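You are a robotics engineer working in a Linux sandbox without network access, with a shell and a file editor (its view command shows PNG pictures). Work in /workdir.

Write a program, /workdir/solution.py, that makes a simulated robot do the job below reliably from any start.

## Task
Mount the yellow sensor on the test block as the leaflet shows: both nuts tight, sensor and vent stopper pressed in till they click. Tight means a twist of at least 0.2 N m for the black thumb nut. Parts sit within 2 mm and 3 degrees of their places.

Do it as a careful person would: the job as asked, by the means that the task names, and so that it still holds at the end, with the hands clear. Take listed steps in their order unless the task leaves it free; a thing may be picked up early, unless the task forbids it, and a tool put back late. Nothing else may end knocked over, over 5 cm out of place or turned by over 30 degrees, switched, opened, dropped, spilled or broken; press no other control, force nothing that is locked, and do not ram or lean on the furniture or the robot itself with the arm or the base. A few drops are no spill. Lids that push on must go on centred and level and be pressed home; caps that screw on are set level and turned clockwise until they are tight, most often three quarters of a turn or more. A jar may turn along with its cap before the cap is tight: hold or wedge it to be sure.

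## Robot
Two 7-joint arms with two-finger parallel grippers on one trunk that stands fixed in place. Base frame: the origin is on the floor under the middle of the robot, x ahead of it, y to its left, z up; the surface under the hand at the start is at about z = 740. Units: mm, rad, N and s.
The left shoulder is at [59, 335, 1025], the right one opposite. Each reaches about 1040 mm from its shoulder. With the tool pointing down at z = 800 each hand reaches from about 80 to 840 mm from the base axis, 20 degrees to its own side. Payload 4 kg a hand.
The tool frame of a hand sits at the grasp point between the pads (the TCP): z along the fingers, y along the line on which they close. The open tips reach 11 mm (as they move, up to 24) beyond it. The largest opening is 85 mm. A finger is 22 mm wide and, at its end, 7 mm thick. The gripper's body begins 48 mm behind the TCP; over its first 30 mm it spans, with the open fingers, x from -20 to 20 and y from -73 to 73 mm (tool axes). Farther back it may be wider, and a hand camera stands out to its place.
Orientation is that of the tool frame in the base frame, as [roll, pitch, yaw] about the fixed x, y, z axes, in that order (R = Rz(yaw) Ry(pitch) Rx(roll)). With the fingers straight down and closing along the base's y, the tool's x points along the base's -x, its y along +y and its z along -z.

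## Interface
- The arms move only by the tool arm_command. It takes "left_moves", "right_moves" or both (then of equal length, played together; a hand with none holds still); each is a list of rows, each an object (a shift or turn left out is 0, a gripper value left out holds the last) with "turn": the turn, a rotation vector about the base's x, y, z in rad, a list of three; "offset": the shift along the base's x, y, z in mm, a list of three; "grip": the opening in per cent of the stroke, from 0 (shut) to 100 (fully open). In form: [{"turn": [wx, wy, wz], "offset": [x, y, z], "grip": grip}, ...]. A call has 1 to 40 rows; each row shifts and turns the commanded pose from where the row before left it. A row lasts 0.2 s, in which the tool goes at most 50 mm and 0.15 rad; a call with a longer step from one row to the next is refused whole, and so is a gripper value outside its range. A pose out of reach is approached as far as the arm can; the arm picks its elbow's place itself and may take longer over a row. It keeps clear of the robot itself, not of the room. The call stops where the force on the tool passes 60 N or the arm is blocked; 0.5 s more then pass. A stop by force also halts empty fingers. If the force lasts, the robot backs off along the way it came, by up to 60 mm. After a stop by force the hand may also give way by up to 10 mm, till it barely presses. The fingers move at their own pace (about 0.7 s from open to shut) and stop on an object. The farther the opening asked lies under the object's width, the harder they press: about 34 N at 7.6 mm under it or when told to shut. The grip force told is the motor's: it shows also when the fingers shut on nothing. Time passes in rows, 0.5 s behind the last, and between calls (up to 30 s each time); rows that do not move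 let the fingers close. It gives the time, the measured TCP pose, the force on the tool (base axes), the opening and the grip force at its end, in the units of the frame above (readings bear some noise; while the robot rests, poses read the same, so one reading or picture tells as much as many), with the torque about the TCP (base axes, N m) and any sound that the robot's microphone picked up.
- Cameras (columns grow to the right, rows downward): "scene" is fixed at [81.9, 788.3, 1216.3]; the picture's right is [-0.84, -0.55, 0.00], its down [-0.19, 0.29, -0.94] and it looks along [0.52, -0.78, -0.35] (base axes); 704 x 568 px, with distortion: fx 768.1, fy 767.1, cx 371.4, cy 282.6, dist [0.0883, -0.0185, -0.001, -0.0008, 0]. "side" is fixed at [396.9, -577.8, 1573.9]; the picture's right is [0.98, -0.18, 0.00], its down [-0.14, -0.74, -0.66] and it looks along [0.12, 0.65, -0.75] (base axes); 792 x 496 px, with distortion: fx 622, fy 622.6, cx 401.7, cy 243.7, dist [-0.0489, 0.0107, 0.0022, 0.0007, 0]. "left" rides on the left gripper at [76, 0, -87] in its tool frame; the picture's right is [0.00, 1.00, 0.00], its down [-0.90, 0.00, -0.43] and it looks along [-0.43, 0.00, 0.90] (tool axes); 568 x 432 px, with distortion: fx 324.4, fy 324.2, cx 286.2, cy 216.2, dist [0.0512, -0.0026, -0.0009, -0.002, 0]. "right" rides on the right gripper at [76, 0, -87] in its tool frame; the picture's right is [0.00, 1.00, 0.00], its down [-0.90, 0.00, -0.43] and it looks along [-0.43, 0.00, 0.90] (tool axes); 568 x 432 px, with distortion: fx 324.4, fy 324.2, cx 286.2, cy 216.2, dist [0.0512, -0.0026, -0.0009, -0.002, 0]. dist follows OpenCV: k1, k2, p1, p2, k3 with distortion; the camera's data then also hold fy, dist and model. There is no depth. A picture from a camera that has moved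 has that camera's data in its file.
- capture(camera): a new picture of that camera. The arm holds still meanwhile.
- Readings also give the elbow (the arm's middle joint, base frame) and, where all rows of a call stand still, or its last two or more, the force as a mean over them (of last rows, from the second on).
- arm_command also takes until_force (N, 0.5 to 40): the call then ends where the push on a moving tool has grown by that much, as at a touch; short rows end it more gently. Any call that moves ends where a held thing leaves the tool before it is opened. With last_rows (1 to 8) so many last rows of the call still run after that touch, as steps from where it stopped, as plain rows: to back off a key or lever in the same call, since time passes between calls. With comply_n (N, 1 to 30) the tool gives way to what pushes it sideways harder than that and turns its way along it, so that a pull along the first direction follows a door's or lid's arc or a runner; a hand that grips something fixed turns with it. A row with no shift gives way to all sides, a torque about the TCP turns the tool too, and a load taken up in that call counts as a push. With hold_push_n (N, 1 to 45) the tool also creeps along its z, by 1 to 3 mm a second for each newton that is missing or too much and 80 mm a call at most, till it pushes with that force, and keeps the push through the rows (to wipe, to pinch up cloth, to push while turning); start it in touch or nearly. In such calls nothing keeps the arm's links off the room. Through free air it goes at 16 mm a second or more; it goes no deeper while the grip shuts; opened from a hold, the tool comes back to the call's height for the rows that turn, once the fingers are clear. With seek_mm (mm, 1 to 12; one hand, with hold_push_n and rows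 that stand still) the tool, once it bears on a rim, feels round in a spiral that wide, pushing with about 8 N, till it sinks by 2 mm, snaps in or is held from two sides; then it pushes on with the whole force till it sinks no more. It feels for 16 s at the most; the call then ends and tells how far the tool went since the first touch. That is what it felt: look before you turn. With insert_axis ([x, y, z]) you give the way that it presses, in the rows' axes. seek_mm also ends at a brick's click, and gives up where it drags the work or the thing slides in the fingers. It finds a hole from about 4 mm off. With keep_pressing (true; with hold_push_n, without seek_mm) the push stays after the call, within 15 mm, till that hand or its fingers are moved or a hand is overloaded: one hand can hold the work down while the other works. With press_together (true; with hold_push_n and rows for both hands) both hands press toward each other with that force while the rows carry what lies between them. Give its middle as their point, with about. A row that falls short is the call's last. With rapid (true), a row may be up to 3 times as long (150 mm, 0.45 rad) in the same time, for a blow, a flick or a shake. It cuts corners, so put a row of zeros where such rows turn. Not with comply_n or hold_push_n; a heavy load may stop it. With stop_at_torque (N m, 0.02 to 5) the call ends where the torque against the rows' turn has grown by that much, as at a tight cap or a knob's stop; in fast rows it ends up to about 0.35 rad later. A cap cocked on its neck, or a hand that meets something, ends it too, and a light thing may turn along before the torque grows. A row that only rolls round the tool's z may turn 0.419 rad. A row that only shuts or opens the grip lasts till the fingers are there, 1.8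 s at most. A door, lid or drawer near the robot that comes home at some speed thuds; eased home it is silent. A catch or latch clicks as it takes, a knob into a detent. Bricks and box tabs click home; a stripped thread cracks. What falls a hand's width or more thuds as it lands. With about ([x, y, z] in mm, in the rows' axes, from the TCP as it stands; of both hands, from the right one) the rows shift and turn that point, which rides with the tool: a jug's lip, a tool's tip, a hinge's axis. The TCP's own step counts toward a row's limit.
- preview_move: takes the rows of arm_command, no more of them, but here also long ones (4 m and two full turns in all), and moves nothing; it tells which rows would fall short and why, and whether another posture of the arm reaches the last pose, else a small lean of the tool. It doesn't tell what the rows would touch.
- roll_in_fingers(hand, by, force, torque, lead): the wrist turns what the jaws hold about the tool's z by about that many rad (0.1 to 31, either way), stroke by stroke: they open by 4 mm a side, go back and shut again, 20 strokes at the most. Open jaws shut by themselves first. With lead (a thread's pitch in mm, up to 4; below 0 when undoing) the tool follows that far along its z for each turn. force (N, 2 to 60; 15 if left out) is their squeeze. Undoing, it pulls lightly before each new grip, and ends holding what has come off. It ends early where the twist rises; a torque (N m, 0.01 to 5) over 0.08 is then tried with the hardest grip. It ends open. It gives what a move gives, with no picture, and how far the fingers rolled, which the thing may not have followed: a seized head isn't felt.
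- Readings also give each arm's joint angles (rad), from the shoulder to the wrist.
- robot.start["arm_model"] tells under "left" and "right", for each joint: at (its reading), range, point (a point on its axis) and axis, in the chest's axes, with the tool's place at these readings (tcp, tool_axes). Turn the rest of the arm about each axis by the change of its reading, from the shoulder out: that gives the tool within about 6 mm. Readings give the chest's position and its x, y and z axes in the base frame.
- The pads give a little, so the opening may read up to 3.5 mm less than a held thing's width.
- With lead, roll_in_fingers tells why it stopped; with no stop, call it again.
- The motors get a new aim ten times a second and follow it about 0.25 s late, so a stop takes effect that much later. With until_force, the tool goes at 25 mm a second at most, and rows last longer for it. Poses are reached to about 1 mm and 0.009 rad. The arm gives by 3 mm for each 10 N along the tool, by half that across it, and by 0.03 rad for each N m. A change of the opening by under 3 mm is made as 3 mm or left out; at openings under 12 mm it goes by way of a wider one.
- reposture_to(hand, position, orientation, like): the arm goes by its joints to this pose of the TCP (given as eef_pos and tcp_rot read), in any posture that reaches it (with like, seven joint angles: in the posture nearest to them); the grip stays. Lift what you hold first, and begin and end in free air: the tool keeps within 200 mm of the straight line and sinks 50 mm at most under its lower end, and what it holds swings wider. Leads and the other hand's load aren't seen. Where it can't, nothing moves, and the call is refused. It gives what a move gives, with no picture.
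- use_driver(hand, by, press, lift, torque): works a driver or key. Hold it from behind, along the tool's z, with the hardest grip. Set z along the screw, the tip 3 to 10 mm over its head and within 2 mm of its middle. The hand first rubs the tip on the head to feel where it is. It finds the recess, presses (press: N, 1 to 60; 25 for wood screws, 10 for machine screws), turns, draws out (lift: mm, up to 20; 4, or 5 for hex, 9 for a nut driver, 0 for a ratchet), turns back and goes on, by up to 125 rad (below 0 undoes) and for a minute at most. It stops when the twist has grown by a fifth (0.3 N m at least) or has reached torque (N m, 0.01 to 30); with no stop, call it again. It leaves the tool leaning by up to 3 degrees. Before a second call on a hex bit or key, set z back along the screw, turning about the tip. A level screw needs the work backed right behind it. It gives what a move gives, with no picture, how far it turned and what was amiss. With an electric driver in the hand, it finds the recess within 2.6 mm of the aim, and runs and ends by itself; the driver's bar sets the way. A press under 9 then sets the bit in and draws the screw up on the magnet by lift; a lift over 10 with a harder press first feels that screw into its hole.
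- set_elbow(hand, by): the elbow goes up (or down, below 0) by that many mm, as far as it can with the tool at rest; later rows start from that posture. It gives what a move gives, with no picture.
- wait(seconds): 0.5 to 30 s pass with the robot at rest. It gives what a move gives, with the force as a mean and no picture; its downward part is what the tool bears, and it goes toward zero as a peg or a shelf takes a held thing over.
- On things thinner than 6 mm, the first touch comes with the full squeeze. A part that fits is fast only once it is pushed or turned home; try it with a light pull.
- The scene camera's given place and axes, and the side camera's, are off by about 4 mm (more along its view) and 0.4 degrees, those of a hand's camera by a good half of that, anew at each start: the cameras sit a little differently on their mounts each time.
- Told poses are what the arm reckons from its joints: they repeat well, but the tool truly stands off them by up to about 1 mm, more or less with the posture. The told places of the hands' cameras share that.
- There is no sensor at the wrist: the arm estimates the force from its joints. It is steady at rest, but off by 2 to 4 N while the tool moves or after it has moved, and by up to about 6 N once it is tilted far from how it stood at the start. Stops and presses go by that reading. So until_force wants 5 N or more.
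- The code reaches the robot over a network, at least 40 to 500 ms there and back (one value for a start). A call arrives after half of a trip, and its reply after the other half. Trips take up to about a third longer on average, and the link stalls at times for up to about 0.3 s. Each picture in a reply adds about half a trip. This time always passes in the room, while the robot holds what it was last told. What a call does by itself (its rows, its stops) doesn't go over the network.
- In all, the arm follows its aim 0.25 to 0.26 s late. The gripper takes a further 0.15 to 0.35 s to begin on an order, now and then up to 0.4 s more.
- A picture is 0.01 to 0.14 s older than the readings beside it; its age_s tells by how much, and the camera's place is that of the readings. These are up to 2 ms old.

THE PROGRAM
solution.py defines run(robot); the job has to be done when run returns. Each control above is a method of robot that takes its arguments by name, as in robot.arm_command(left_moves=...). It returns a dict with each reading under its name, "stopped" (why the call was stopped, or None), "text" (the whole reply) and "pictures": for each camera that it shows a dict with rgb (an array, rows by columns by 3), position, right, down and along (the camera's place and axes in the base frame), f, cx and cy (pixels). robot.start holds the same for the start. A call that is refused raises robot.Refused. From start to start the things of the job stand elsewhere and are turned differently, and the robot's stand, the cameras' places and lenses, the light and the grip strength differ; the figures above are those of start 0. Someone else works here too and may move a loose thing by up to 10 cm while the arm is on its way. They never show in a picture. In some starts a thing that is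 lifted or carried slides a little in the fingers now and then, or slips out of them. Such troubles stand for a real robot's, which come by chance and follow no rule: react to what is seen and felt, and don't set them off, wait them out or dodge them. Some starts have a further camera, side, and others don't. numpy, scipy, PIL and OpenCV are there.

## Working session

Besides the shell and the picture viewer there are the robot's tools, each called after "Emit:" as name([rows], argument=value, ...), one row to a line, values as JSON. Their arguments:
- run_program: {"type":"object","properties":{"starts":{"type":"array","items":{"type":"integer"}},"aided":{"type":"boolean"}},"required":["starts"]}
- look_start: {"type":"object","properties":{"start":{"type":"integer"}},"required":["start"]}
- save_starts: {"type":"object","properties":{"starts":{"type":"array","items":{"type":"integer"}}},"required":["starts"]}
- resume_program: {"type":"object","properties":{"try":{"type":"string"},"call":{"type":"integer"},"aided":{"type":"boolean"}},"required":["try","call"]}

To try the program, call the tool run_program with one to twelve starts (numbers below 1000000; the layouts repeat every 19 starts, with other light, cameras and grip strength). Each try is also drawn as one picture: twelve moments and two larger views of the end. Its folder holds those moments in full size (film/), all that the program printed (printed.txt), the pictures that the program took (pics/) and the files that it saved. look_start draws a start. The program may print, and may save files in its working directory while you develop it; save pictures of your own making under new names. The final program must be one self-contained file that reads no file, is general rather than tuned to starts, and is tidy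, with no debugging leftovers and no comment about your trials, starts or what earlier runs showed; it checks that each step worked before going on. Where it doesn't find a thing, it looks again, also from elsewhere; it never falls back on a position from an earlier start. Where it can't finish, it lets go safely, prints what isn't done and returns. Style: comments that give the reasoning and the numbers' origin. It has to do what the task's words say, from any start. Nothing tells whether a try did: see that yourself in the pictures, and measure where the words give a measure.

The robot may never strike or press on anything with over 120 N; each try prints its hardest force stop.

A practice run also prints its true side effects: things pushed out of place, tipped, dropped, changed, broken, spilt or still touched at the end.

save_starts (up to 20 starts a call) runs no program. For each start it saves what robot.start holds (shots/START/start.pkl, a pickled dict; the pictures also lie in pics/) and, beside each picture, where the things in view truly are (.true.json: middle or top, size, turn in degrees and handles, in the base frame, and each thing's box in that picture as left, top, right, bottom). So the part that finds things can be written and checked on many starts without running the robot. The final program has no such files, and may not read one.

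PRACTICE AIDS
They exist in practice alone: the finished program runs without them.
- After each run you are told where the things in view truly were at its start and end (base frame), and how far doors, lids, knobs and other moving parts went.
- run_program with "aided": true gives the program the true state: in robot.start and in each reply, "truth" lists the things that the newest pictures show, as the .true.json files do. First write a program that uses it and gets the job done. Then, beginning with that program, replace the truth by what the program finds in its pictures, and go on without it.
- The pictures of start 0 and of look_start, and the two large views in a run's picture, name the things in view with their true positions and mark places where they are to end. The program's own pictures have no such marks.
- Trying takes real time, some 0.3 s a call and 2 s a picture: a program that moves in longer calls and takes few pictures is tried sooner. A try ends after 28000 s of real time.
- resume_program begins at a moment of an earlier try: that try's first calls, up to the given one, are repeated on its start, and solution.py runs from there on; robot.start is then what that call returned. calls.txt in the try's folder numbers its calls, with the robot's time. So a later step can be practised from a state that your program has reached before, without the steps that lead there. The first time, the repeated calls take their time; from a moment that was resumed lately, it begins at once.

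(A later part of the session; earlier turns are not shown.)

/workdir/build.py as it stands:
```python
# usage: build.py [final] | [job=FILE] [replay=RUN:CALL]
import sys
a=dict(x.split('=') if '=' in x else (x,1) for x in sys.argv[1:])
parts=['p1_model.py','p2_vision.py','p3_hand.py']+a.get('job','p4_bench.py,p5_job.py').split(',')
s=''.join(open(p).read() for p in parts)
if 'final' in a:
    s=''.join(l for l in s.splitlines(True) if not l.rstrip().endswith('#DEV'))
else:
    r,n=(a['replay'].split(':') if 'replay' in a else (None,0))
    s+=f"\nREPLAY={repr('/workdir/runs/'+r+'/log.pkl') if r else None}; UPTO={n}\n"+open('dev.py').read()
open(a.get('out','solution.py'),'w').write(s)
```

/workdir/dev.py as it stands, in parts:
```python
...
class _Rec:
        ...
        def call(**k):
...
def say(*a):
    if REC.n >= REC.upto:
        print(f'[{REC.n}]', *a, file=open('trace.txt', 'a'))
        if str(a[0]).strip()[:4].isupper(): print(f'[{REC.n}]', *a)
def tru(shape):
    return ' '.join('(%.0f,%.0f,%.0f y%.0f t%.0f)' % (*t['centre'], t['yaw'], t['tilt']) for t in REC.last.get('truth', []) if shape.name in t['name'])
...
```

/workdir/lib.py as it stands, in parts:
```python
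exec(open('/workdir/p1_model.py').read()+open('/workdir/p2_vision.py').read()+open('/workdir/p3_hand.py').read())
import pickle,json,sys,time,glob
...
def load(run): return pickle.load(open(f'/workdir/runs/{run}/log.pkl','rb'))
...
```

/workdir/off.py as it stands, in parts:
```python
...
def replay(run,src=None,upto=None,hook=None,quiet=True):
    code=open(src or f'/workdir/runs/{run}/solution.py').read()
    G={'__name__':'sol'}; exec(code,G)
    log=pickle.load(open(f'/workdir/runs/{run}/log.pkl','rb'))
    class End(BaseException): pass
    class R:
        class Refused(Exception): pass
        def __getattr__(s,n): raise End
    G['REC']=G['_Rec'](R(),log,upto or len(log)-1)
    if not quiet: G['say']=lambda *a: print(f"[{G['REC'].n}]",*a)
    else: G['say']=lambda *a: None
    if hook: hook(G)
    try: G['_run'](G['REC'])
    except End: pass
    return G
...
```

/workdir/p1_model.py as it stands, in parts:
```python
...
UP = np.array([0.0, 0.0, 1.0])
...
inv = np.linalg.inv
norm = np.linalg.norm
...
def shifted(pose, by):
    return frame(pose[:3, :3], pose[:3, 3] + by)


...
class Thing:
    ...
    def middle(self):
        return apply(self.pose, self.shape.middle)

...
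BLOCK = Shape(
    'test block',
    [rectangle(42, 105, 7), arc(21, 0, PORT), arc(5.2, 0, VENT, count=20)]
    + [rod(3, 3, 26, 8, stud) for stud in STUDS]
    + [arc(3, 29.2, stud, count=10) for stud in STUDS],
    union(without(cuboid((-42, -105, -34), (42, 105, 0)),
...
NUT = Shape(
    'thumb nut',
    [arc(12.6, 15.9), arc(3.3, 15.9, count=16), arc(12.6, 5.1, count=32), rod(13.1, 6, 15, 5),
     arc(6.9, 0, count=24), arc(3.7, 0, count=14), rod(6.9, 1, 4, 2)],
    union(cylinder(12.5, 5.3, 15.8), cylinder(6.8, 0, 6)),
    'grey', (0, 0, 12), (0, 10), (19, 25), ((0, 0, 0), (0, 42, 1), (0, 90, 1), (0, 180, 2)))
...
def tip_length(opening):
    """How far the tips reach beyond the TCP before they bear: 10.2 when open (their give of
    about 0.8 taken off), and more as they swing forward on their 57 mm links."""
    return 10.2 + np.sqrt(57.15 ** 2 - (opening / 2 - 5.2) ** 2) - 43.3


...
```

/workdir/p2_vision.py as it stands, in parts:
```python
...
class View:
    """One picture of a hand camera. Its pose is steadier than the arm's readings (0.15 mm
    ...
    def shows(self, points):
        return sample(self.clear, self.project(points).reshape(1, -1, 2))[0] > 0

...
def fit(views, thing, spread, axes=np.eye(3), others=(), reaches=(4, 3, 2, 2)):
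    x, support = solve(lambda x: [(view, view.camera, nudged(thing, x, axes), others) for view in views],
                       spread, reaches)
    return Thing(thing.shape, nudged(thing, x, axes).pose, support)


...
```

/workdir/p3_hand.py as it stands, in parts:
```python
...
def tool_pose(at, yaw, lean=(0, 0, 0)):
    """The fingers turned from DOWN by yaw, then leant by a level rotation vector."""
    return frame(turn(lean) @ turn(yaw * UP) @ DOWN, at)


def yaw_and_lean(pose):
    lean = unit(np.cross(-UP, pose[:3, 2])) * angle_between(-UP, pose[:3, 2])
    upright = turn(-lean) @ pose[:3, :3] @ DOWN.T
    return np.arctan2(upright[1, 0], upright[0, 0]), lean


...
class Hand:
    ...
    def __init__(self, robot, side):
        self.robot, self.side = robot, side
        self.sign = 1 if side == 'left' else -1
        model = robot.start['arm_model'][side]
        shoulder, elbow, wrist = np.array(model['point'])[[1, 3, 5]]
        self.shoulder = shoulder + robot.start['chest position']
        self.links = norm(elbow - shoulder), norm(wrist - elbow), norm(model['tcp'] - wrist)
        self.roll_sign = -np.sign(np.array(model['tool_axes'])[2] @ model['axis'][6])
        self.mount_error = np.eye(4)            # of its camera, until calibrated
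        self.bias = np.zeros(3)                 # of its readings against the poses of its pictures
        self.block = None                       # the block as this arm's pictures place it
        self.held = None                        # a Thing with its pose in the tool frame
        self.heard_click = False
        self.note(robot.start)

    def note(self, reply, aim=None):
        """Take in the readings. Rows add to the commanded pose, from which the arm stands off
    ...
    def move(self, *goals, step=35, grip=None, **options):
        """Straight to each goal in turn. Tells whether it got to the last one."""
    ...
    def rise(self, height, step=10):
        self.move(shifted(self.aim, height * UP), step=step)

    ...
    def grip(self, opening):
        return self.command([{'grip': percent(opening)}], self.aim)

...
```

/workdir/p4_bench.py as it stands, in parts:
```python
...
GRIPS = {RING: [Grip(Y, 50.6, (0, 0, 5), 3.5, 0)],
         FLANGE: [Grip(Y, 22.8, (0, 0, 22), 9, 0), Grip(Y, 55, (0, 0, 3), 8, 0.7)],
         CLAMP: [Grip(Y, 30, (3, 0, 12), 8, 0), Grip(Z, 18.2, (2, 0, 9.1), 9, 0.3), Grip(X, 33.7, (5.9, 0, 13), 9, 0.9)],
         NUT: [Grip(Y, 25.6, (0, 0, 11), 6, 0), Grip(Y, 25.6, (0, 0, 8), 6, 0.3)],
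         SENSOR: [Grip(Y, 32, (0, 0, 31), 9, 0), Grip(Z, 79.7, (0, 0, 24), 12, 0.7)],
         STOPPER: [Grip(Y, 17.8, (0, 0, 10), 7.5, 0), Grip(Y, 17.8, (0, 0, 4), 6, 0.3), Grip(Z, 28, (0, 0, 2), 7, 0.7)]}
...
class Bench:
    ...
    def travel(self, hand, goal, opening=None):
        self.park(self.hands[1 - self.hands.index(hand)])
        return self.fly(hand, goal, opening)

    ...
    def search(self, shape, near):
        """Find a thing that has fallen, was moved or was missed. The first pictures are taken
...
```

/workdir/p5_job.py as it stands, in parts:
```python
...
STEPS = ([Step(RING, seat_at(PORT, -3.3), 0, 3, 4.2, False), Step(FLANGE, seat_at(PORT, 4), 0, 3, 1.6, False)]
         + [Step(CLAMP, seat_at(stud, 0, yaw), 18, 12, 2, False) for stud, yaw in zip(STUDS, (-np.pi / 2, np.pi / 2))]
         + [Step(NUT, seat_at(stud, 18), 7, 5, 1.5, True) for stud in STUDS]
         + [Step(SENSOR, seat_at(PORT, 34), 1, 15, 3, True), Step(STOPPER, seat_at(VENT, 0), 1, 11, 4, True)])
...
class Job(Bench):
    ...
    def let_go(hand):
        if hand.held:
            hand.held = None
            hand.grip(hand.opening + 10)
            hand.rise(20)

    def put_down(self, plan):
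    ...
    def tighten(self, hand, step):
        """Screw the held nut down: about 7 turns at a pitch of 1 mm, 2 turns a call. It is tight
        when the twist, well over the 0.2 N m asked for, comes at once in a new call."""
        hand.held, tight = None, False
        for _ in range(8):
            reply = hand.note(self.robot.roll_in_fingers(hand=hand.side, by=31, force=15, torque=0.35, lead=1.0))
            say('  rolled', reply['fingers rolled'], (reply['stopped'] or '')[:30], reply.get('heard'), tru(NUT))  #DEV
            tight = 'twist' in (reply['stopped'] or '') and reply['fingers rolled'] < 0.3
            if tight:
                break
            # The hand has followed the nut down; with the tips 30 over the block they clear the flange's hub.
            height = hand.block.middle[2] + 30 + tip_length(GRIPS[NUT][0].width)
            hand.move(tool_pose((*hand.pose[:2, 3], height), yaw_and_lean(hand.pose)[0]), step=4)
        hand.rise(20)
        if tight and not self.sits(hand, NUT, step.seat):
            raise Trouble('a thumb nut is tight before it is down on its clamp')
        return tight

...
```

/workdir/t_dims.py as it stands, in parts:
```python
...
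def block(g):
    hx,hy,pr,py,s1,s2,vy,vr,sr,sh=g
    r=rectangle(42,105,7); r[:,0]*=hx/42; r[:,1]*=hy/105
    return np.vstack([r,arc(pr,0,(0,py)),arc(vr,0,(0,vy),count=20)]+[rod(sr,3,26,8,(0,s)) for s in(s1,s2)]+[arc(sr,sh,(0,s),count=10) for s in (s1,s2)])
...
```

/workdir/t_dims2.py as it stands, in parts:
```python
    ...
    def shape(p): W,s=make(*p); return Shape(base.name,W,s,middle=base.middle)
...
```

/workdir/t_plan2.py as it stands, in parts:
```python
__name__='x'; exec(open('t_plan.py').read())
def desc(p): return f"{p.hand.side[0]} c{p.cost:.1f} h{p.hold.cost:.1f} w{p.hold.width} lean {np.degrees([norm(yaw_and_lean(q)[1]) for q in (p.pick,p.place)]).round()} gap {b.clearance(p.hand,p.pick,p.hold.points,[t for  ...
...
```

```bash
cd /workdir; cat > sm.py <<'EOF'
import sys,re,glob
for d in sorted(glob.glob(f'runs/{sys.argv[1]}_start*'),key=lambda d:int(d.split('start')[1])):
    o=[]
    for l in open(d+'/trace.txt'):
        l=re.sub(r'\s+',' ',l).replace('[ ','[').replace(' ]',']'); w=l.split(' ')
        v=lambda k=0:[float(x) for x in re.findall(r'\[([^\]]*)\]',l)[1+k].split()]
        if ' err ' in l: o.append(' | '+re.search(r'\] (\w+ \w+)',l).group(1).split()[1][:3]+('>' if 'stage (' in l else ''))
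        elif w[1]=='centre': o.append('c%.1f'%(v()[0]**2+v()[1]**2)**.5)
        elif w[1]=='dropped': o.append('H' if float(w[3])>8 else 'fell')
        elif w[1]=='lowered': o.append('L%.0f'%v()[2])
        elif w[1]=='seek': o.append('S%.0f'%v()[2])
        elif w[1]=='sits': o.append('s(%.1f %.1f %.1f°)'%(float(w[2]),(v()[0]**2+v()[1]**2)**.5,sum(x*x for x in v(1))**.5))
        elif w[1]=='in':
            a,b,c=map(float,w[3:6]); k=max((a,''),(b-.06,'SLID'),(c-.12,'TIP'))[1]
            if k or a<.5: o.append(f'{k}{a}')
        elif w[1]=='press': o.append('p'+w[2])
        elif w[1]=='rolled': o.append('r%.0f'%float(w[2]))
        elif w[1][:4].isupper() or w[1] in('refit','examine'): o.append(w[1])
    print(d.split('start')[1],' '.join(o))
EOF
python3 sm.py 028; grep -n "clamp\|sits\|dropped" runs/028_start12/trace.txt | cut -c1-150 | sed -n 3,14p; python3 - <<'EOF'
import pickle
L=pickle.load(open('/workdir/runs/028_start12/log.pkl','rb')); last=None
for n,(name,k,r) in enumerate(L):
    y=[t['yaw'] for t in r.get('truth',[]) if 'clamp' in t['name'] and t['centre'][2]>775 and t['centre'][1]<80]
    if y and y!=last and n>120: print(n,name,y,end='; ')
    last=y or last
EOF
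```

```text
1  | rin L3 s(0.8 0.4 0.2°)  | fla L-1 c1.6 c0.0 s(0.7 0.2 0.2°)  | cla>  | cla L-2 fell s(0.9 0.3 0.2°) s(0.7 0.3 0.3°)  | cla L-1 fell s(1.0 0.4 0.2°) s(0.7 0.5 0.2°)  | nut L-1 r14 r13 r12 r0 s(0.8 0.2 0.1°)  | nut L-2 r17 r13 r8 r0 s(0.9 0.1 0.7°)  | sen>  | sen L1 s(0.8 1.0 0.2°) p10 p24 s(0.8 0.6 0.3°)  | sto> PICK examine  | sto> SLID0.74  | sto L1 s(0.8 0.4 0.5°) p10 p24 s(0.8 0.4 0.2°)
12  | rin L1 s(0.8 0.6 0.5°)  | fla L-0 c0.2 s(0.8 0.3 0.1°)  | cla L-2 fell s(1.0 0.4 0.6°) s(0.8 0.5 0.1°) refit examine  | cla L-3 fell s(0.9 0.3 0.5°) s(0.7 0.5 0.3°)  | nut L4 S-2 r14 r13 r12 r0 s(0.8 0.1 0.4°)  | nut L-1 r14 r13 r11 r0 r0 s(0.8 0.1 0.5°)  | sen L1 s(0.8 1.3 0.2°) p10 p24 s(0.8 1.0 0.1°)  | sto> TIP0.52  | sto L1 s(0.9 0.2 0.7°) p10 p24 s(0.8 0.4 0.4°)
13  | rin L2 s(0.8 0.6 0.6°)  | fla L0 c0.5 c0.8 c0.3 s(0.8 0.3 0.2°)  | cla L-3 fell s(0.9 0.5 0.4°) s(0.7 0.2 0.1°)  | cla>  | cla L-2 fell s(1.0 0.9 0.4°) s(0.7 0.4 0.3°)  | nut L-2 r16 r12 r10 r0 s(0.8 0.1 0.6°)  | nut L-1 r16 r13 r9 r1 r0 s(0.8 0.2 0.4°)  | sen L1 s(0.8 0.8 0.2°) p10 p24 s(0.8 0.8 0.3°)  | sto> refit  | sto SLID0.8 L3 s(0.8 0.3 0.5°) p10 p24 s(0.8 0.1 0.5°)
14  | rin L1 s(0.8 0.2 0.8°)  | fla L0 c0.1 s(0.7 0.0 0.1°)  | cla L-2 fell s(0.9 0.7 0.3°) s(0.8 0.6 0.1°)  | cla L-2 fell s(0.9 0.6 0.6°) s(0.7 0.1 0.3°)  | nut L-1 r17 r13 r8 r0 s(0.8 0.4 0.5°)  | nut SLID0.59 L-2 r15 r16 r8 r0 s(0.8 0.2 0.6°)  | sen> refit  | sen L0 s(0.8 1.1 0.3°) p10 p24 s(0.8 0.9 0.4°)  | sto SLID0.84 L2 s(0.9 0.3 0.4°) p10 p24 s(0.8 0.1 0.5°)
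15  | rin L2 s(0.8 0.6 0.7°)  | fla L0 c0.8 c0.4 s(0.8 0.4 0.3°)  | cla PICK examine  | cla L13 L13 L13 L-2 fell s(1.0 0.7 0.4°) s(0.8 0.7 0.1°)  | cla L-3 fell s(1.0 0.5 0.3°) s(0.8 0.3 0.2°)  | nut L-1 r17 r16 r6 r0 s(0.8 0.0 0.5°) refit  | nut L-1 r14 r16 r9 r0 r0 s(0.8 0.1 0.4°)  | sen L1 s(0.7 0.8 0.2°) p10 p24 s(0.8 0.9 0.2°) refit  | sto L1 s(0.8 0.3 0.5°) p10 p24 s(0.8 0.4 0.2°)
16  | rin L2 s(0.8 0.4 0.7°)  | fla L-0 c0.3 s(0.7 0.3 0.2°)  | cla L-2 fell s(0.9 0.1 0.6°) s(0.8 0.4 0.3°)  | cla PICK examine  | cla TIP0.53 L-2 fell s(0.9 0.6 0.8°) s(0.8 0.6 0.3°)  | nut L-1 r14 r12 r12 r0 s(0.8 0.1 0.5°)  | nut L-2 r14 r13 r12 r0 s(0.8 0.2 0.5°)  | sen L0 s(0.8 1.7 0.2°) p10 p24 s(0.8 1.2 0.4°) examine  | sto> refit  | sto L0 s(0.8 0.2 0.4°) p10 p24 s(0.8 0.4 0.1°)
16:[71] claw clamp left 0.09 [429.23  20.92 752.85] 0.88 err [ 0.5 -0.4  0.8] w 30 lean [0. 0.] stage None
21:[84]   dropped 0.7 0.0 (580,116,783 y88 t0) (807,-198,749 y107 t0)
22:[91]   sits 0.96 [ 0.36  0.07 -0.28] [-0.09 -0.27  0.55] (580,116,783 y90 t0) (807,-198,749 y107 t0)
23:[93]   sits 0.8 [ 0.38  0.37 -0.3 ] [ 0.05  0.05 -0.  ] (580,80,793 y-112 t0)
24:[96]   refit claw clamp 0.18 [4.18 3.82 0.01]
25:[102]   examine claw clamp [ 733.97 -142.69  750.34] (0.8, np.float64(0.0), array([-0.2, -0.4,  0.3])) (580,116,783 y90 t0) (733,-142,749 y120 t0)
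26:[104] claw clamp right 0.46 [ 732.5  -141.34  752.33] 0.83 err [-0.1  0.   0.3] w 30 lean [0. 0.] stage None
31:[117]   dropped 0.7 0.0 (580,116,783 y90 t0) (580,44,783 y-89 t0)
32:[124]   sits 0.94 [ 0.23  0.15 -0.92] [ 0.03 -0.4   0.21] (580,116,783 y90 t0) (580,44,783 y-90 t0)
33:[126]   sits 0.67 [0.37 0.29 0.3 ] [ 0.31  0.01 -0.  ] (580,80,793 y-112 t0)
43:[150]   sits 0.85 [ 0.1  -0.05 -0.16] [-0.01  0.38 -0.  ] (580,122,800 y-29 t0) (468,-61,748 y-85 t0)
53:[172]   sits 0.79 [ 0.07 -0.03 -0.17] [-0.46  0.04  0.  ] (580,122,800 y-29 t0) (580,38,800 y-109 t0)
141 roll_in_fingers [-92.0]; 
```

```bash
cd /workdir; grep -h "in hand" runs/028_start*/trace.txt | sed 's/ \+/ /g' | awk '{a=$4;b=$5-0.06;c=$6-0.12; if (b>a||c>a) print}' | cut -c1-190; echo; sed -n '/^\[9[0-9]\]/,/^\[12[0-9]\]/p' runs/028_start16/trace.txt | cut -c1-190 | head -8; grep -h "refit" runs/028_start*/trace.txt | cut -c1-100
```

```text
[206] in hand 0.52 0.62 0.68 [-0.19 -0.03 1.22] [-0. 2.4 0. ] true [-0.8 -1. 0.2] (507,-199,774 y-97 t92)
[228] in hand 0.8 0.89 0.92 [ 0.98 0. -1.89] [-0. 0.8 0. ] true [1. 0. 2.6] (629,-112,800 y-127 t1)
[140] in hand 0.59 0.66 0.68 [-1.29 0.02 1.71] [-0. 1.2 0. ] true [-0.1 1.9 -0.6] (579,-111,824 y163 t0) (580,-28,800 y77 t0)
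[196] in hand 0.84 0.91 0.91 [ 1. -0.02 -1.46] [-0. 0.3 0. ] true [-0.2 0.7 1.9] (580,-161,800 y-166 t1)
[109] in hand 0.53 0.55 0.82 [-0.59 0. 1.89] [-0. 3.7 0. ] true [-1.1 1.3 -1. ] (580,44,824 y-90 t4) (580,116,783 y90 t0)

[90] claw clamp right 0.03 [ 671.15 -292.47  752.41] 0.88 err [-1.1  1.2  0.4] w 30 lean [0. 0.] stage None
[93]   grip 25.2 0.1
[94]   PICK FAILED True 38.1 [-0.27 -1.08 -0.72] (584,-251,749 y-67 t0) (580,116,783 y90 t0)
[101]   examine claw clamp [ 583.01 -251.88  750.43] (0.79, np.float64(0.0), array([-1.1,  1.1,  0. ])) (584,-251,749 y-67 t0) (580,116,783 y90 t0)
[103] claw clamp right 0.06 [ 583.11 -250.58  752.41] 0.92 err [-1.2  1.1  0.4] w 30 lean [0. 0.] stage None
[106]   grip 29.9 18.0
[109]   in hand 0.53 0.55 0.82 [-0.59  0.    1.89] [-0.   3.7  0. ] true [-1.1  1.3 -1. ] (580,44,824 y-90 t4) (580,116,783 y90 t0)
[111]   lowered [-0.13 -0.01 -2.16] [ 0.5  0.3 -0.3]
[96]   refit claw clamp 0.18 [4.18 3.82 0.01]
[222]   refit vent stopper 0.65 [ 1.43 -3.41 -0.01]
[168]   refit yellow sensor 0.67 [ 2.07 -2.8   1.01]
[167]   refit vent stopper 0.73 [ 3.37 -5.34 -0.62]
[215]   refit vent stopper 0.54 [-3.45  4.95  0.62]
[215]   refit vent stopper 0.61 [-2.89  0.43  0.52]
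```

```bash
cd /workdir
python3 - <<'EOF'
s=open('p5_job.py').read()
a=s.index('        hand.held, tight = None, False'); b=s.index('        hand.rise(20)\n        if tight')
s=s[:a]+'''        hand.held, width = None, GRIPS[NUT][0].width
        hand.grip(width + 8)
        for _ in range(8):
            # The hand follows the nut down; from 30 over the block the fingers' backs clear the flange's hub.
            height = hand.block.middle[2] + 30 + tip_length(width)
            hand.move(tool_pose((*hand.pose[:2, 3], height), yaw_and_lean(hand.pose)[0]), step=4)
            reply = hand.note(self.robot.roll_in_fingers(hand=hand.side, by=31, force=15, torque=0.35, lead=1.0))
            say('  rolled', reply['fingers rolled'], (reply['stopped'] or '')[:30], reply.get('heard'), tru(NUT))  #DEV
            tight = 'twist' in (reply['stopped'] or '') and reply['fingers rolled'] < 0.3
            if tight:
                break
'''+s[b:]
open('p5_job.py','w').write(s)
EOF
cat > x_retight.py <<'EOF'

_tight = Job.tighten
FIRST = []
def tighten(self, hand, step):
    FIRST.append((hand, hand.aim))
    ok = _tight(self, hand, step)
    if len(FIRST) == 2:
        hand, pose = FIRST[0]
        self.travel(hand, shifted(pose, 25 * UP), 34)
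        hand.move(tool_pose((*pose[:2, 3], hand.block.middle[2] + 30 + tip_length(25.6)), yaw_and_lean(pose)[0]), step=4)
        r = hand.note(self.robot.roll_in_fingers(hand=hand.side, by=6, force=15, torque=0.3, lead=1.0))
        print('FIRST NUT AGAIN', r['fingers rolled'], r['stopped'], r[hand.side + '_wrist_torque']); hand.rise(30)
    return ok
Job.tighten = tighten
EOF
python3 build.py job=p4_bench.py,p5_job.py,x_retight.py; python3 -c "import solution"
```

```text
(no output)
```

Emit:
run_program(starts=[17,18,2,3], aided=true)

```text
start 17: the program ran to its end; ended at 1005 s after 307 calls; force stops 0; side effects: none; picture: runs/029_start17/film.png
truly, at the start (base frame, mm): centring ring middle [593.0, 219.0, 745.0], turned -100.0 degrees; adapter flange middle [798.0, 46.0, 755.0], turned 118.0 degrees; claw clamp middle [739.0, 263.0, 749.0], turned -173.0 degrees; claw clamp middle [604.0, -260.0, 749.0], turned -78.0 degrees; black thumb nut middle [663.0, -116.0, 748.0], turned 106.0 degrees; black thumb nut middle [652.0, -218.0, 748.0], turned -90.0 degrees; yellow sensor middle [560.0, 2.0, 756.0], turned -138.0 degrees; vent stopper middle [610.0, 352.0, 749.0], turned 44.0 degrees
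truly, at the end (base frame, mm): centring ring middle [680.0, 80.0, 776.0], turned -132.0 degrees; adapter flange middle [681.0, 80.0, 793.0], turned 74.0 degrees; claw clamp middle [680.0, 117.0, 783.0], turned 90.0 degrees; claw clamp middle [680.0, 44.0, 783.0], turned -90.0 degrees; black thumb nut middle [680.0, 122.0, 800.0], turned 98.0 degrees; black thumb nut middle [680.0, 38.0, 800.0], turned -105.0 degrees; yellow sensor middle [681.0, 80.0, 832.0], turned 89.0 degrees; vent stopper middle [680.0, -12.0, 776.0], turned -150.0 degrees; silver end plate middle [530.0, -610.0, 755.0], turned -90.0 degrees; black middle plate middle [530.0, -730.0, 745.0], turned -90.0 degrees; red scrap tray middle [710.0, 560.0, 754.0], turned -90.0 degrees; thin stator middle [630.0, -730.0, 749.0], turned -90.0 degrees
[164] DROPPED thumb nut [-117. -165.   -6.] (526,-150,750 y94 t39) (652,-218,748 y-90 t0)
FIRST NUT AGAIN 0.017 the twist at the wrist rose to the torque asked for [0.05, -0.18, -0.02]
cpu 80 calls 307

start 18: the program ran to its end; ended at 918 s after 264 calls; force stops 0; side effects: none; picture: runs/029_start18/film.png
truly, at the start (base frame, mm): centring ring middle [507.0, 184.0, 745.0], turned -169.0 degrees; adapter flange middle [628.0, 283.0, 755.0], turned -115.0 degrees; claw clamp middle [564.0, -190.0, 749.0], turned 48.0 degrees; claw clamp middle [658.0, -223.0, 749.0], turned -175.0 degrees; black thumb nut middle [736.0, -180.0, 748.0], turned -61.0 degrees; black thumb nut middle [625.0, -139.0, 748.0], turned 180.0 degrees; yellow sensor middle [472.0, 69.0, 756.0], turned 5.0 degrees; vent stopper middle [672.0, -97.0, 749.0], turned 108.0 degrees
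truly, at the end (base frame, mm): centring ring middle [630.0, 80.0, 776.0], turned -169.0 degrees; adapter flange middle [630.0, 80.0, 793.0], turned -145.0 degrees; claw clamp middle [630.0, 116.0, 783.0], turned 89.0 degrees; claw clamp middle [630.0, 44.0, 783.0], turned -90.0 degrees; black thumb nut middle [630.0, 38.0, 800.0], turned -81.0 degrees; black thumb nut middle [630.0, 122.0, 800.0], turned 158.0 degrees; yellow sensor middle [630.0, 80.0, 832.0], turned -109.0 degrees; vent stopper middle [630.0, -12.0, 776.0], turned -89.0 degrees; silver end plate middle [480.0, -610.0, 755.0], turned -90.0 degrees; black middle plate middle [480.0, -730.0, 745.0], turned -90.0 degrees; red scrap tray middle [660.0, 560.0, 754.0], turned -90.0 degrees; thin stator middle [580.0, -730.0, 749.0], turned -90.0 degrees
FIRST NUT AGAIN 0.0 the twist at the wrist rose to the torque asked for [0.06, -0.04, 0.02]
cpu 57 calls 264

start 2: the program ran to its end; ended at 835 s after 236 calls; force stops 0; side effects: none; picture: runs/029_start2/film.png
truly, at the start (base frame, mm): centring ring middle [724.0, -15.0, 745.0], turned -35.0 degrees; adapter flange middle [453.0, -29.0, 755.0], turned -57.0 degrees; claw clamp middle [709.0, -98.0, 749.0], turned -29.0 degrees; claw clamp middle [534.0, -284.0, 749.0], turned 49.0 degrees; black thumb nut middle [604.0, -329.0, 748.0], turned 143.0 degrees; black thumb nut middle [716.0, -164.0, 748.0], turned 144.0 degrees; yellow sensor middle [620.0, 231.0, 756.0], turned -82.0 degrees; vent stopper middle [521.0, 266.0, 749.0], turned -129.0 degrees; sensor stand middle [720.0, 90.0, 751.0], turned -90.0 degrees
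truly, at the end (base frame, mm): centring ring middle [580.0, -19.0, 776.0], turned -35.0 degrees; adapter flange middle [580.0, -20.0, 793.0], turned -42.0 degrees; claw clamp middle [580.0, 17.0, 783.0], turned 91.0 degrees; claw clamp middle [580.0, -56.0, 783.0], turned -90.0 degrees; black thumb nut middle [580.0, -62.0, 800.0], turned 99.0 degrees; black thumb nut middle [580.0, 22.0, 800.0], turned 117.0 degrees; yellow sensor middle [580.0, -20.0, 832.0], turned 60.0 degrees; vent stopper middle [580.0, -112.0, 776.0], turned -150.0 degrees; red scrap tray middle [610.0, 460.0, 754.0], turned -90.0 degrees; silver end plate middle [430.0, -710.0, 755.0], turned -90.0 degrees; black middle plate middle [430.0, -830.0, 745.0], turned -90.0 degrees
FIRST NUT AGAIN 0.017 the twist at the wrist rose to the torque asked for [0.07, -0.52, 0.1]
cpu 56 calls 236

start 3: the program ran to its end; ended at 901 s after 255 calls; force stops 0; side effects: none; picture: runs/029_start3/film.png
truly, at the start (base frame, mm): centring ring middle [606.0, 397.0, 745.0], turned 62.0 degrees; adapter flange middle [386.0, 175.0, 755.0], turned -159.0 degrees; claw clamp middle [672.0, 48.0, 749.0], turned -107.0 degrees; claw clamp middle [716.0, -115.0, 749.0], turned -169.0 degrees; black thumb nut middle [462.0, 58.0, 748.0], turned 178.0 degrees; black thumb nut middle [656.0, -127.0, 748.0], turned 30.0 degrees; yellow sensor middle [605.0, 282.0, 756.0], turned -169.0 degrees; vent stopper middle [453.0, 357.0, 749.0], turned -61.0 degrees; red scrap tray middle [610.0, 610.0, 754.0], turned -90.0 degrees; sensor stand middle [720.0, 240.0, 751.0], turned -90.0 degrees
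truly, at the end (base frame, mm): centring ring middle [580.0, 130.0, 776.0], turned 64.0 degrees; adapter flange middle [580.0, 130.0, 793.0], turned -168.0 degrees; claw clamp middle [580.0, 166.0, 783.0], turned 90.0 degrees; claw clamp middle [580.0, 94.0, 783.0], turned -90.0 degrees; black thumb nut middle [580.0, 172.0, 800.0], turned 157.0 degrees; black thumb nut middle [580.0, 88.0, 800.0], turned -29.0 degrees; yellow sensor middle [580.0, 130.0, 832.0], turned -78.0 degrees; vent stopper middle [580.0, 38.0, 776.0], turned -121.0 degrees; silver end plate middle [430.0, -560.0, 755.0], turned -90.0 degrees; black middle plate middle [430.0, -680.0, 745.0], turned -90.0 degrees; thin stator middle [530.0, -680.0, 749.0], turned -90.0 degrees; red scrap tray middle [610.0, 610.0, 754.0], turned -90.0 degrees; thick stator middle [630.0, -680.0, 753.0], turned -90.0 degrees
FIRST NUT AGAIN 0.017 the twist at the wrist rose to the torque asked for [0.31, -0.19, -0.13]
[203] NOT SEATED yellow sensor (578,130,833 y-75 t0)
cpu 66 calls 255
```

```bash
cd /workdir; python3 sm.py 029
```

```text
2  | rin>  | rin L3 s(0.8 0.4 0.1°)  | fla L-0 c0.4 c0.5 c0.3 s(0.7 0.2 0.3°)  | cla L-2 fell s(0.9 0.4 0.9°) s(0.7 0.0 0.2°)  | cla L-2 H TIP0.54 fell s(0.9 0.4 0.2°) s(0.8 0.4 0.2°)  | nut 0.46 L-1 r14 r16 r8 r0 s(0.8 0.0 0.6°)  | nut L-3 r15 r13 r11 r0 s(0.8 0.1 0.6°)  | sen L0 s(0.8 0.9 0.1°) p10 p24 s(0.8 0.6 0.2°) refit  | sto L1 s(0.8 0.5 0.5°) p10 p24 s(0.9 0.5 0.2°)
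3  | rin L2 s(0.8 0.5 0.4°)  | fla L-0 c0.3 s(0.7 0.5 0.3°)  | cla L-2 fell s(1.0 0.6 0.3°) s(0.8 0.3 0.1°)  | cla L-2 H TIP0.47 H TIP0.45 H SLID0.52 fell s(1.0 0.8 0.3°) s(0.7 0.1 0.5°)  | nut L-1 r14 r13 r11 r0 s(0.8 0.1 0.4°)  | nut L-1 r17 r12 r8 r0 s(0.8 0.1 0.6°)  | sen L12 S-0 s(0.8 2.5 0.3°) s(0.8 2.4 0.2°) NOT examine  | sen L0 s(0.7 0.1 0.1°) p10 p24 s(0.8 0.3 0.1°)  | sto L1 s(0.9 0.8 0.5°) p10 p24 s(0.8 0.4 0.3°)
17  | rin L3 s(0.8 0.6 0.2°)  | fla>  | fla L-0 c0.7 c0.9 c0.3 s(0.8 0.4 0.2°)  | cla L-2 fell s(1.0 0.6 0.3°) s(0.8 0.4 0.1°)  | cla>  | cla L-2 fell s(0.9 0.8 0.4°) s(0.8 1.0 0.4°) refit  | nut>  | nut DROPPED examine s(0.8 0.5 0.1°)  | nut> TIP0.5 examine  | nut L-1 r14 r16 r8 r0 s(0.7 0.1 0.1°)  | nut>  | nut L-1 r14 r13 r12 r0 s(0.7 0.2 0.4°)  | sen L0 s(0.8 0.7 0.2°) p10 p24 s(0.8 0.6 0.2°)  | sto L0 s(0.8 0.4 0.6°) p10 p24 s(0.7 0.1 0.4°)
18  | rin L3 s(0.8 0.1 0.1°)  | fla L-0 c0.3 s(0.5 0.5 0.3°)  | cla>  | cla TIP0.66 L-2 fell s(0.9 0.9 0.6°) s(0.8 0.6 0.2°)  | cla L-2 fell s(0.9 0.3 0.4°) s(0.6 0.8 0.7°)  | nut>  | nut L-1 r14 r16 r9 r0 s(0.8 0.2 0.5°)  | nut L-1 r17 r13 r9 r0 s(0.7 0.1 0.6°)  | sen> refit  | sen L1 s(0.8 0.6 0.1°) p10 p24 s(0.8 0.5 0.0°)  | sto> refit  | sto L7 S-1 s(0.7 0.3 0.7°) p10 p24 s(0.7 0.1 0.4°)
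```

```bash
cd /workdir
cat > replay.py <<'EOF'
import sys,pickle,types,os
def program(parts='p4_bench.py,p5_job.py'):
    src=''.join(open('/workdir/'+p).read() for p in ['p1_model.py','p2_vision.py','p3_hand.py']+parts.split(','))+'\nREPLAY=None;UPTO=0\n'+open('/workdir/dev.py').read()
    g={'__name__':'prog'}; exec(compile(src,'prog','exec'),g); return g
class Dummy:
    class Refused(Exception): pass
def replay(g,run,upto=None):
    L=pickle.load(open(f'/workdir/runs/{run}/log.pkl','rb'))
    g['cv2'].setNumThreads(1)
    g['REC']=g['_Rec'](Dummy(),L,upto or len(L)); g['say']=g.get('mysay',lambda *a:None)
    try: g['_run'](g['REC'])
    except (AttributeError,IndexError,AssertionError) as e:
        if g['REC'].n<(upto or len(L)): print('replay ended',run,g['REC'].n,repr(e))
EOF
cat > t_sits.py <<'EOF'
from replay import *
g=program('p4_bench.py,p5_job.py,x_retight.py'); globals().update({k:v for k,v in g.items() if not k.startswith('__')})
out=[]
_look=Job.look_at; state={'in':False}
def look_at(self,hand,point,yaw,distance=180):
    v=_look(self,hand,point,yaw,distance)
    if state['in']: out.append((RUN,g['REC'].n,hand.side,g['REC'].log[-1][2]['pictures'][hand.side],hand.opening,hand.mount_error,hand.block.pose,len(self.mounted),state['in']))
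    return v
_s=Job.sits
def sits(self,hand,shape,seat,height=2.0):
    state['in']=shape.name
    try: return _s(self,hand,shape,seat,height)
    finally: state['in']=False
Job.look_at=look_at; Job.sits=sits
for RUN in sys.argv[2:]:
    FIRST.clear(); replay(g,RUN)
pickle.dump(out,open(sys.argv[1],'wb'))
EOF
(python3 t_sits.py obs/sits_a.pkl 029_start17 029_start18 > /tmp/a.txt 2>&1 &); python3 t_sits.py obs/sits_b.pkl 029_start2 029_start3; sleep 20; cat /tmp/a.txt
cat > t_sits2.py <<'EOF'
from replay import *
g=program(); globals().update({k:v for k,v in g.items() if not k.startswith('__')})
import glob
R=collections.defaultdict(list)
for f in glob.glob('obs/sits_*.pkl'):
  for run,n,side,p,op,me,bp,m,name in pickle.load(open(f,'rb')):
    v=View(dict(p,rgb=cv2.imdecode(p['rgb'],1)),op,me); block=Thing(BLOCK,bp)
    there=m+(STEPS[m].shape.name==name if m<8 else 0)
    for k in range(max(there-1,0),min(there+2,8)):
        st=STEPS[k]; others=[block]+[Thing(s.shape,bp@s.seat) for s in STEPS[:min(there,k)]]
        t=Thing(st.shape,bp@st.seat)
        if v.shows(t.cloud).mean()<.9 or (k==0 and there>1): continue
        t=fit([v],t,[1.5,1.5,1,.02,.02,.1],others=others,reaches=(5,4,3,2,2)); miss=inv(bp@st.seat)@t.pose
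        R[st.shape.name,k<there].append(f'{t.support:.2f}'+('!' if norm(miss[:2,3])>2 or abs(miss[2,3])>2 else ''))
for k in sorted(R): print(k,' '.join(sorted(R[k])))
EOF
python3 t_sits2.py
```

```text
FIRST NUT AGAIN 0.017 the twist at the wrist rose to the torque asked for [0.07, -0.52, 0.1]
FIRST NUT AGAIN 0.017 the twist at the wrist rose to the torque asked for [0.31, -0.19, -0.13]
FIRST NUT AGAIN 0.017 the twist at the wrist rose to the torque asked for [0.05, -0.18, -0.02]
FIRST NUT AGAIN 0.0 the twist at the wrist rose to the torque asked for [0.06, -0.04, 0.02]
('adapter flange', False) 0.19 0.21 0.21 0.23
('adapter flange', True) 0.52 0.70 0.72 0.76
('centring ring', True) 0.76 0.78 0.79 0.79
('claw clamp', False) 0.04 0.06 0.06 0.08 0.08 0.10 0.10 0.12 0.13 0.15 0.15 0.15 0.18 0.18 0.19 0.19 0.20 0.20 0.21 0.26
('claw clamp', True) 0.87 0.87 0.91 0.91 0.92 0.92 0.93 0.93 0.94 0.94 0.94 0.94 0.94 0.95 0.96 0.96 0.96
('thumb nut', False) 0.06 0.10 0.11 0.13 0.14 0.14 0.15 0.15 0.16 0.16 0.17 0.17 0.18 0.19 0.19 0.19 0.19 0.20 0.20 0.21 0.21 0.21 0.22 0.23 0.23 0.24 0.24 0.25 0.26 0.26
('thumb nut', True) 0.71 0.73 0.73 0.79 0.81 0.83 0.85 0.85
('vent stopper', False) 0.06 0.08 0.08 0.10! 0.11 0.12 0.12 0.15 0.16 0.17 0.18 0.19 0.20 0.22
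('vent stopper', True) 0.65 0.66 0.73 0.79 0.83 0.85 0.86 0.88
('yellow sensor', False) 0.12 0.13 0.15 0.16 0.19 0.20! 0.21
('yellow sensor', True) 0.73 0.74 0.75! 0.76 0.76 0.77 0.78 0.79 0.79 0.79
```

```bash
cd /workdir && ls && wc -l p*.py dev.py build.py
```

```text
build.py
cal0.npy
cal1.py
cal13.npy
cal2.py
cal3.py
cal4.py
collect.py
dev.py
geo.py
lib.py
mont.py
obs
off.py
old
old2
ortho0.py
p1_model.py
p2_vision.py
p3_hand.py
p4_bench.py
p5_job.py
pics
replay.py
runs
shots
show_starts.py
sm.py
solution.py
start0
t1.py
t2.py
t3.py
t4.py
t5.py
t_cal.py
t_cal2.py
t_cal3.py
t_cal4.py
t_det0.py
t_det0_old.py
t_dims.py
t_dims2.py
t_drop0.py
t_drop1.py
t_drop2.py
t_drop3.py
t_hand.py
t_moved.py
t_pad.py
t_plan.py
t_plan2.py
t_sits.py
t_sits2.py
tr.py
truth_all.py
v
vis0.py
x_cal.py
x_clamp.py
x_drop.py
x_retight.py
x_rim.py
x_show.py
x_survey.py
  309 p1_model.py
  351 p2_vision.py
  148 p3_hand.py
  440 p4_bench.py
  336 p5_job.py
   51 dev.py
   11 build.py
 1646 total
```

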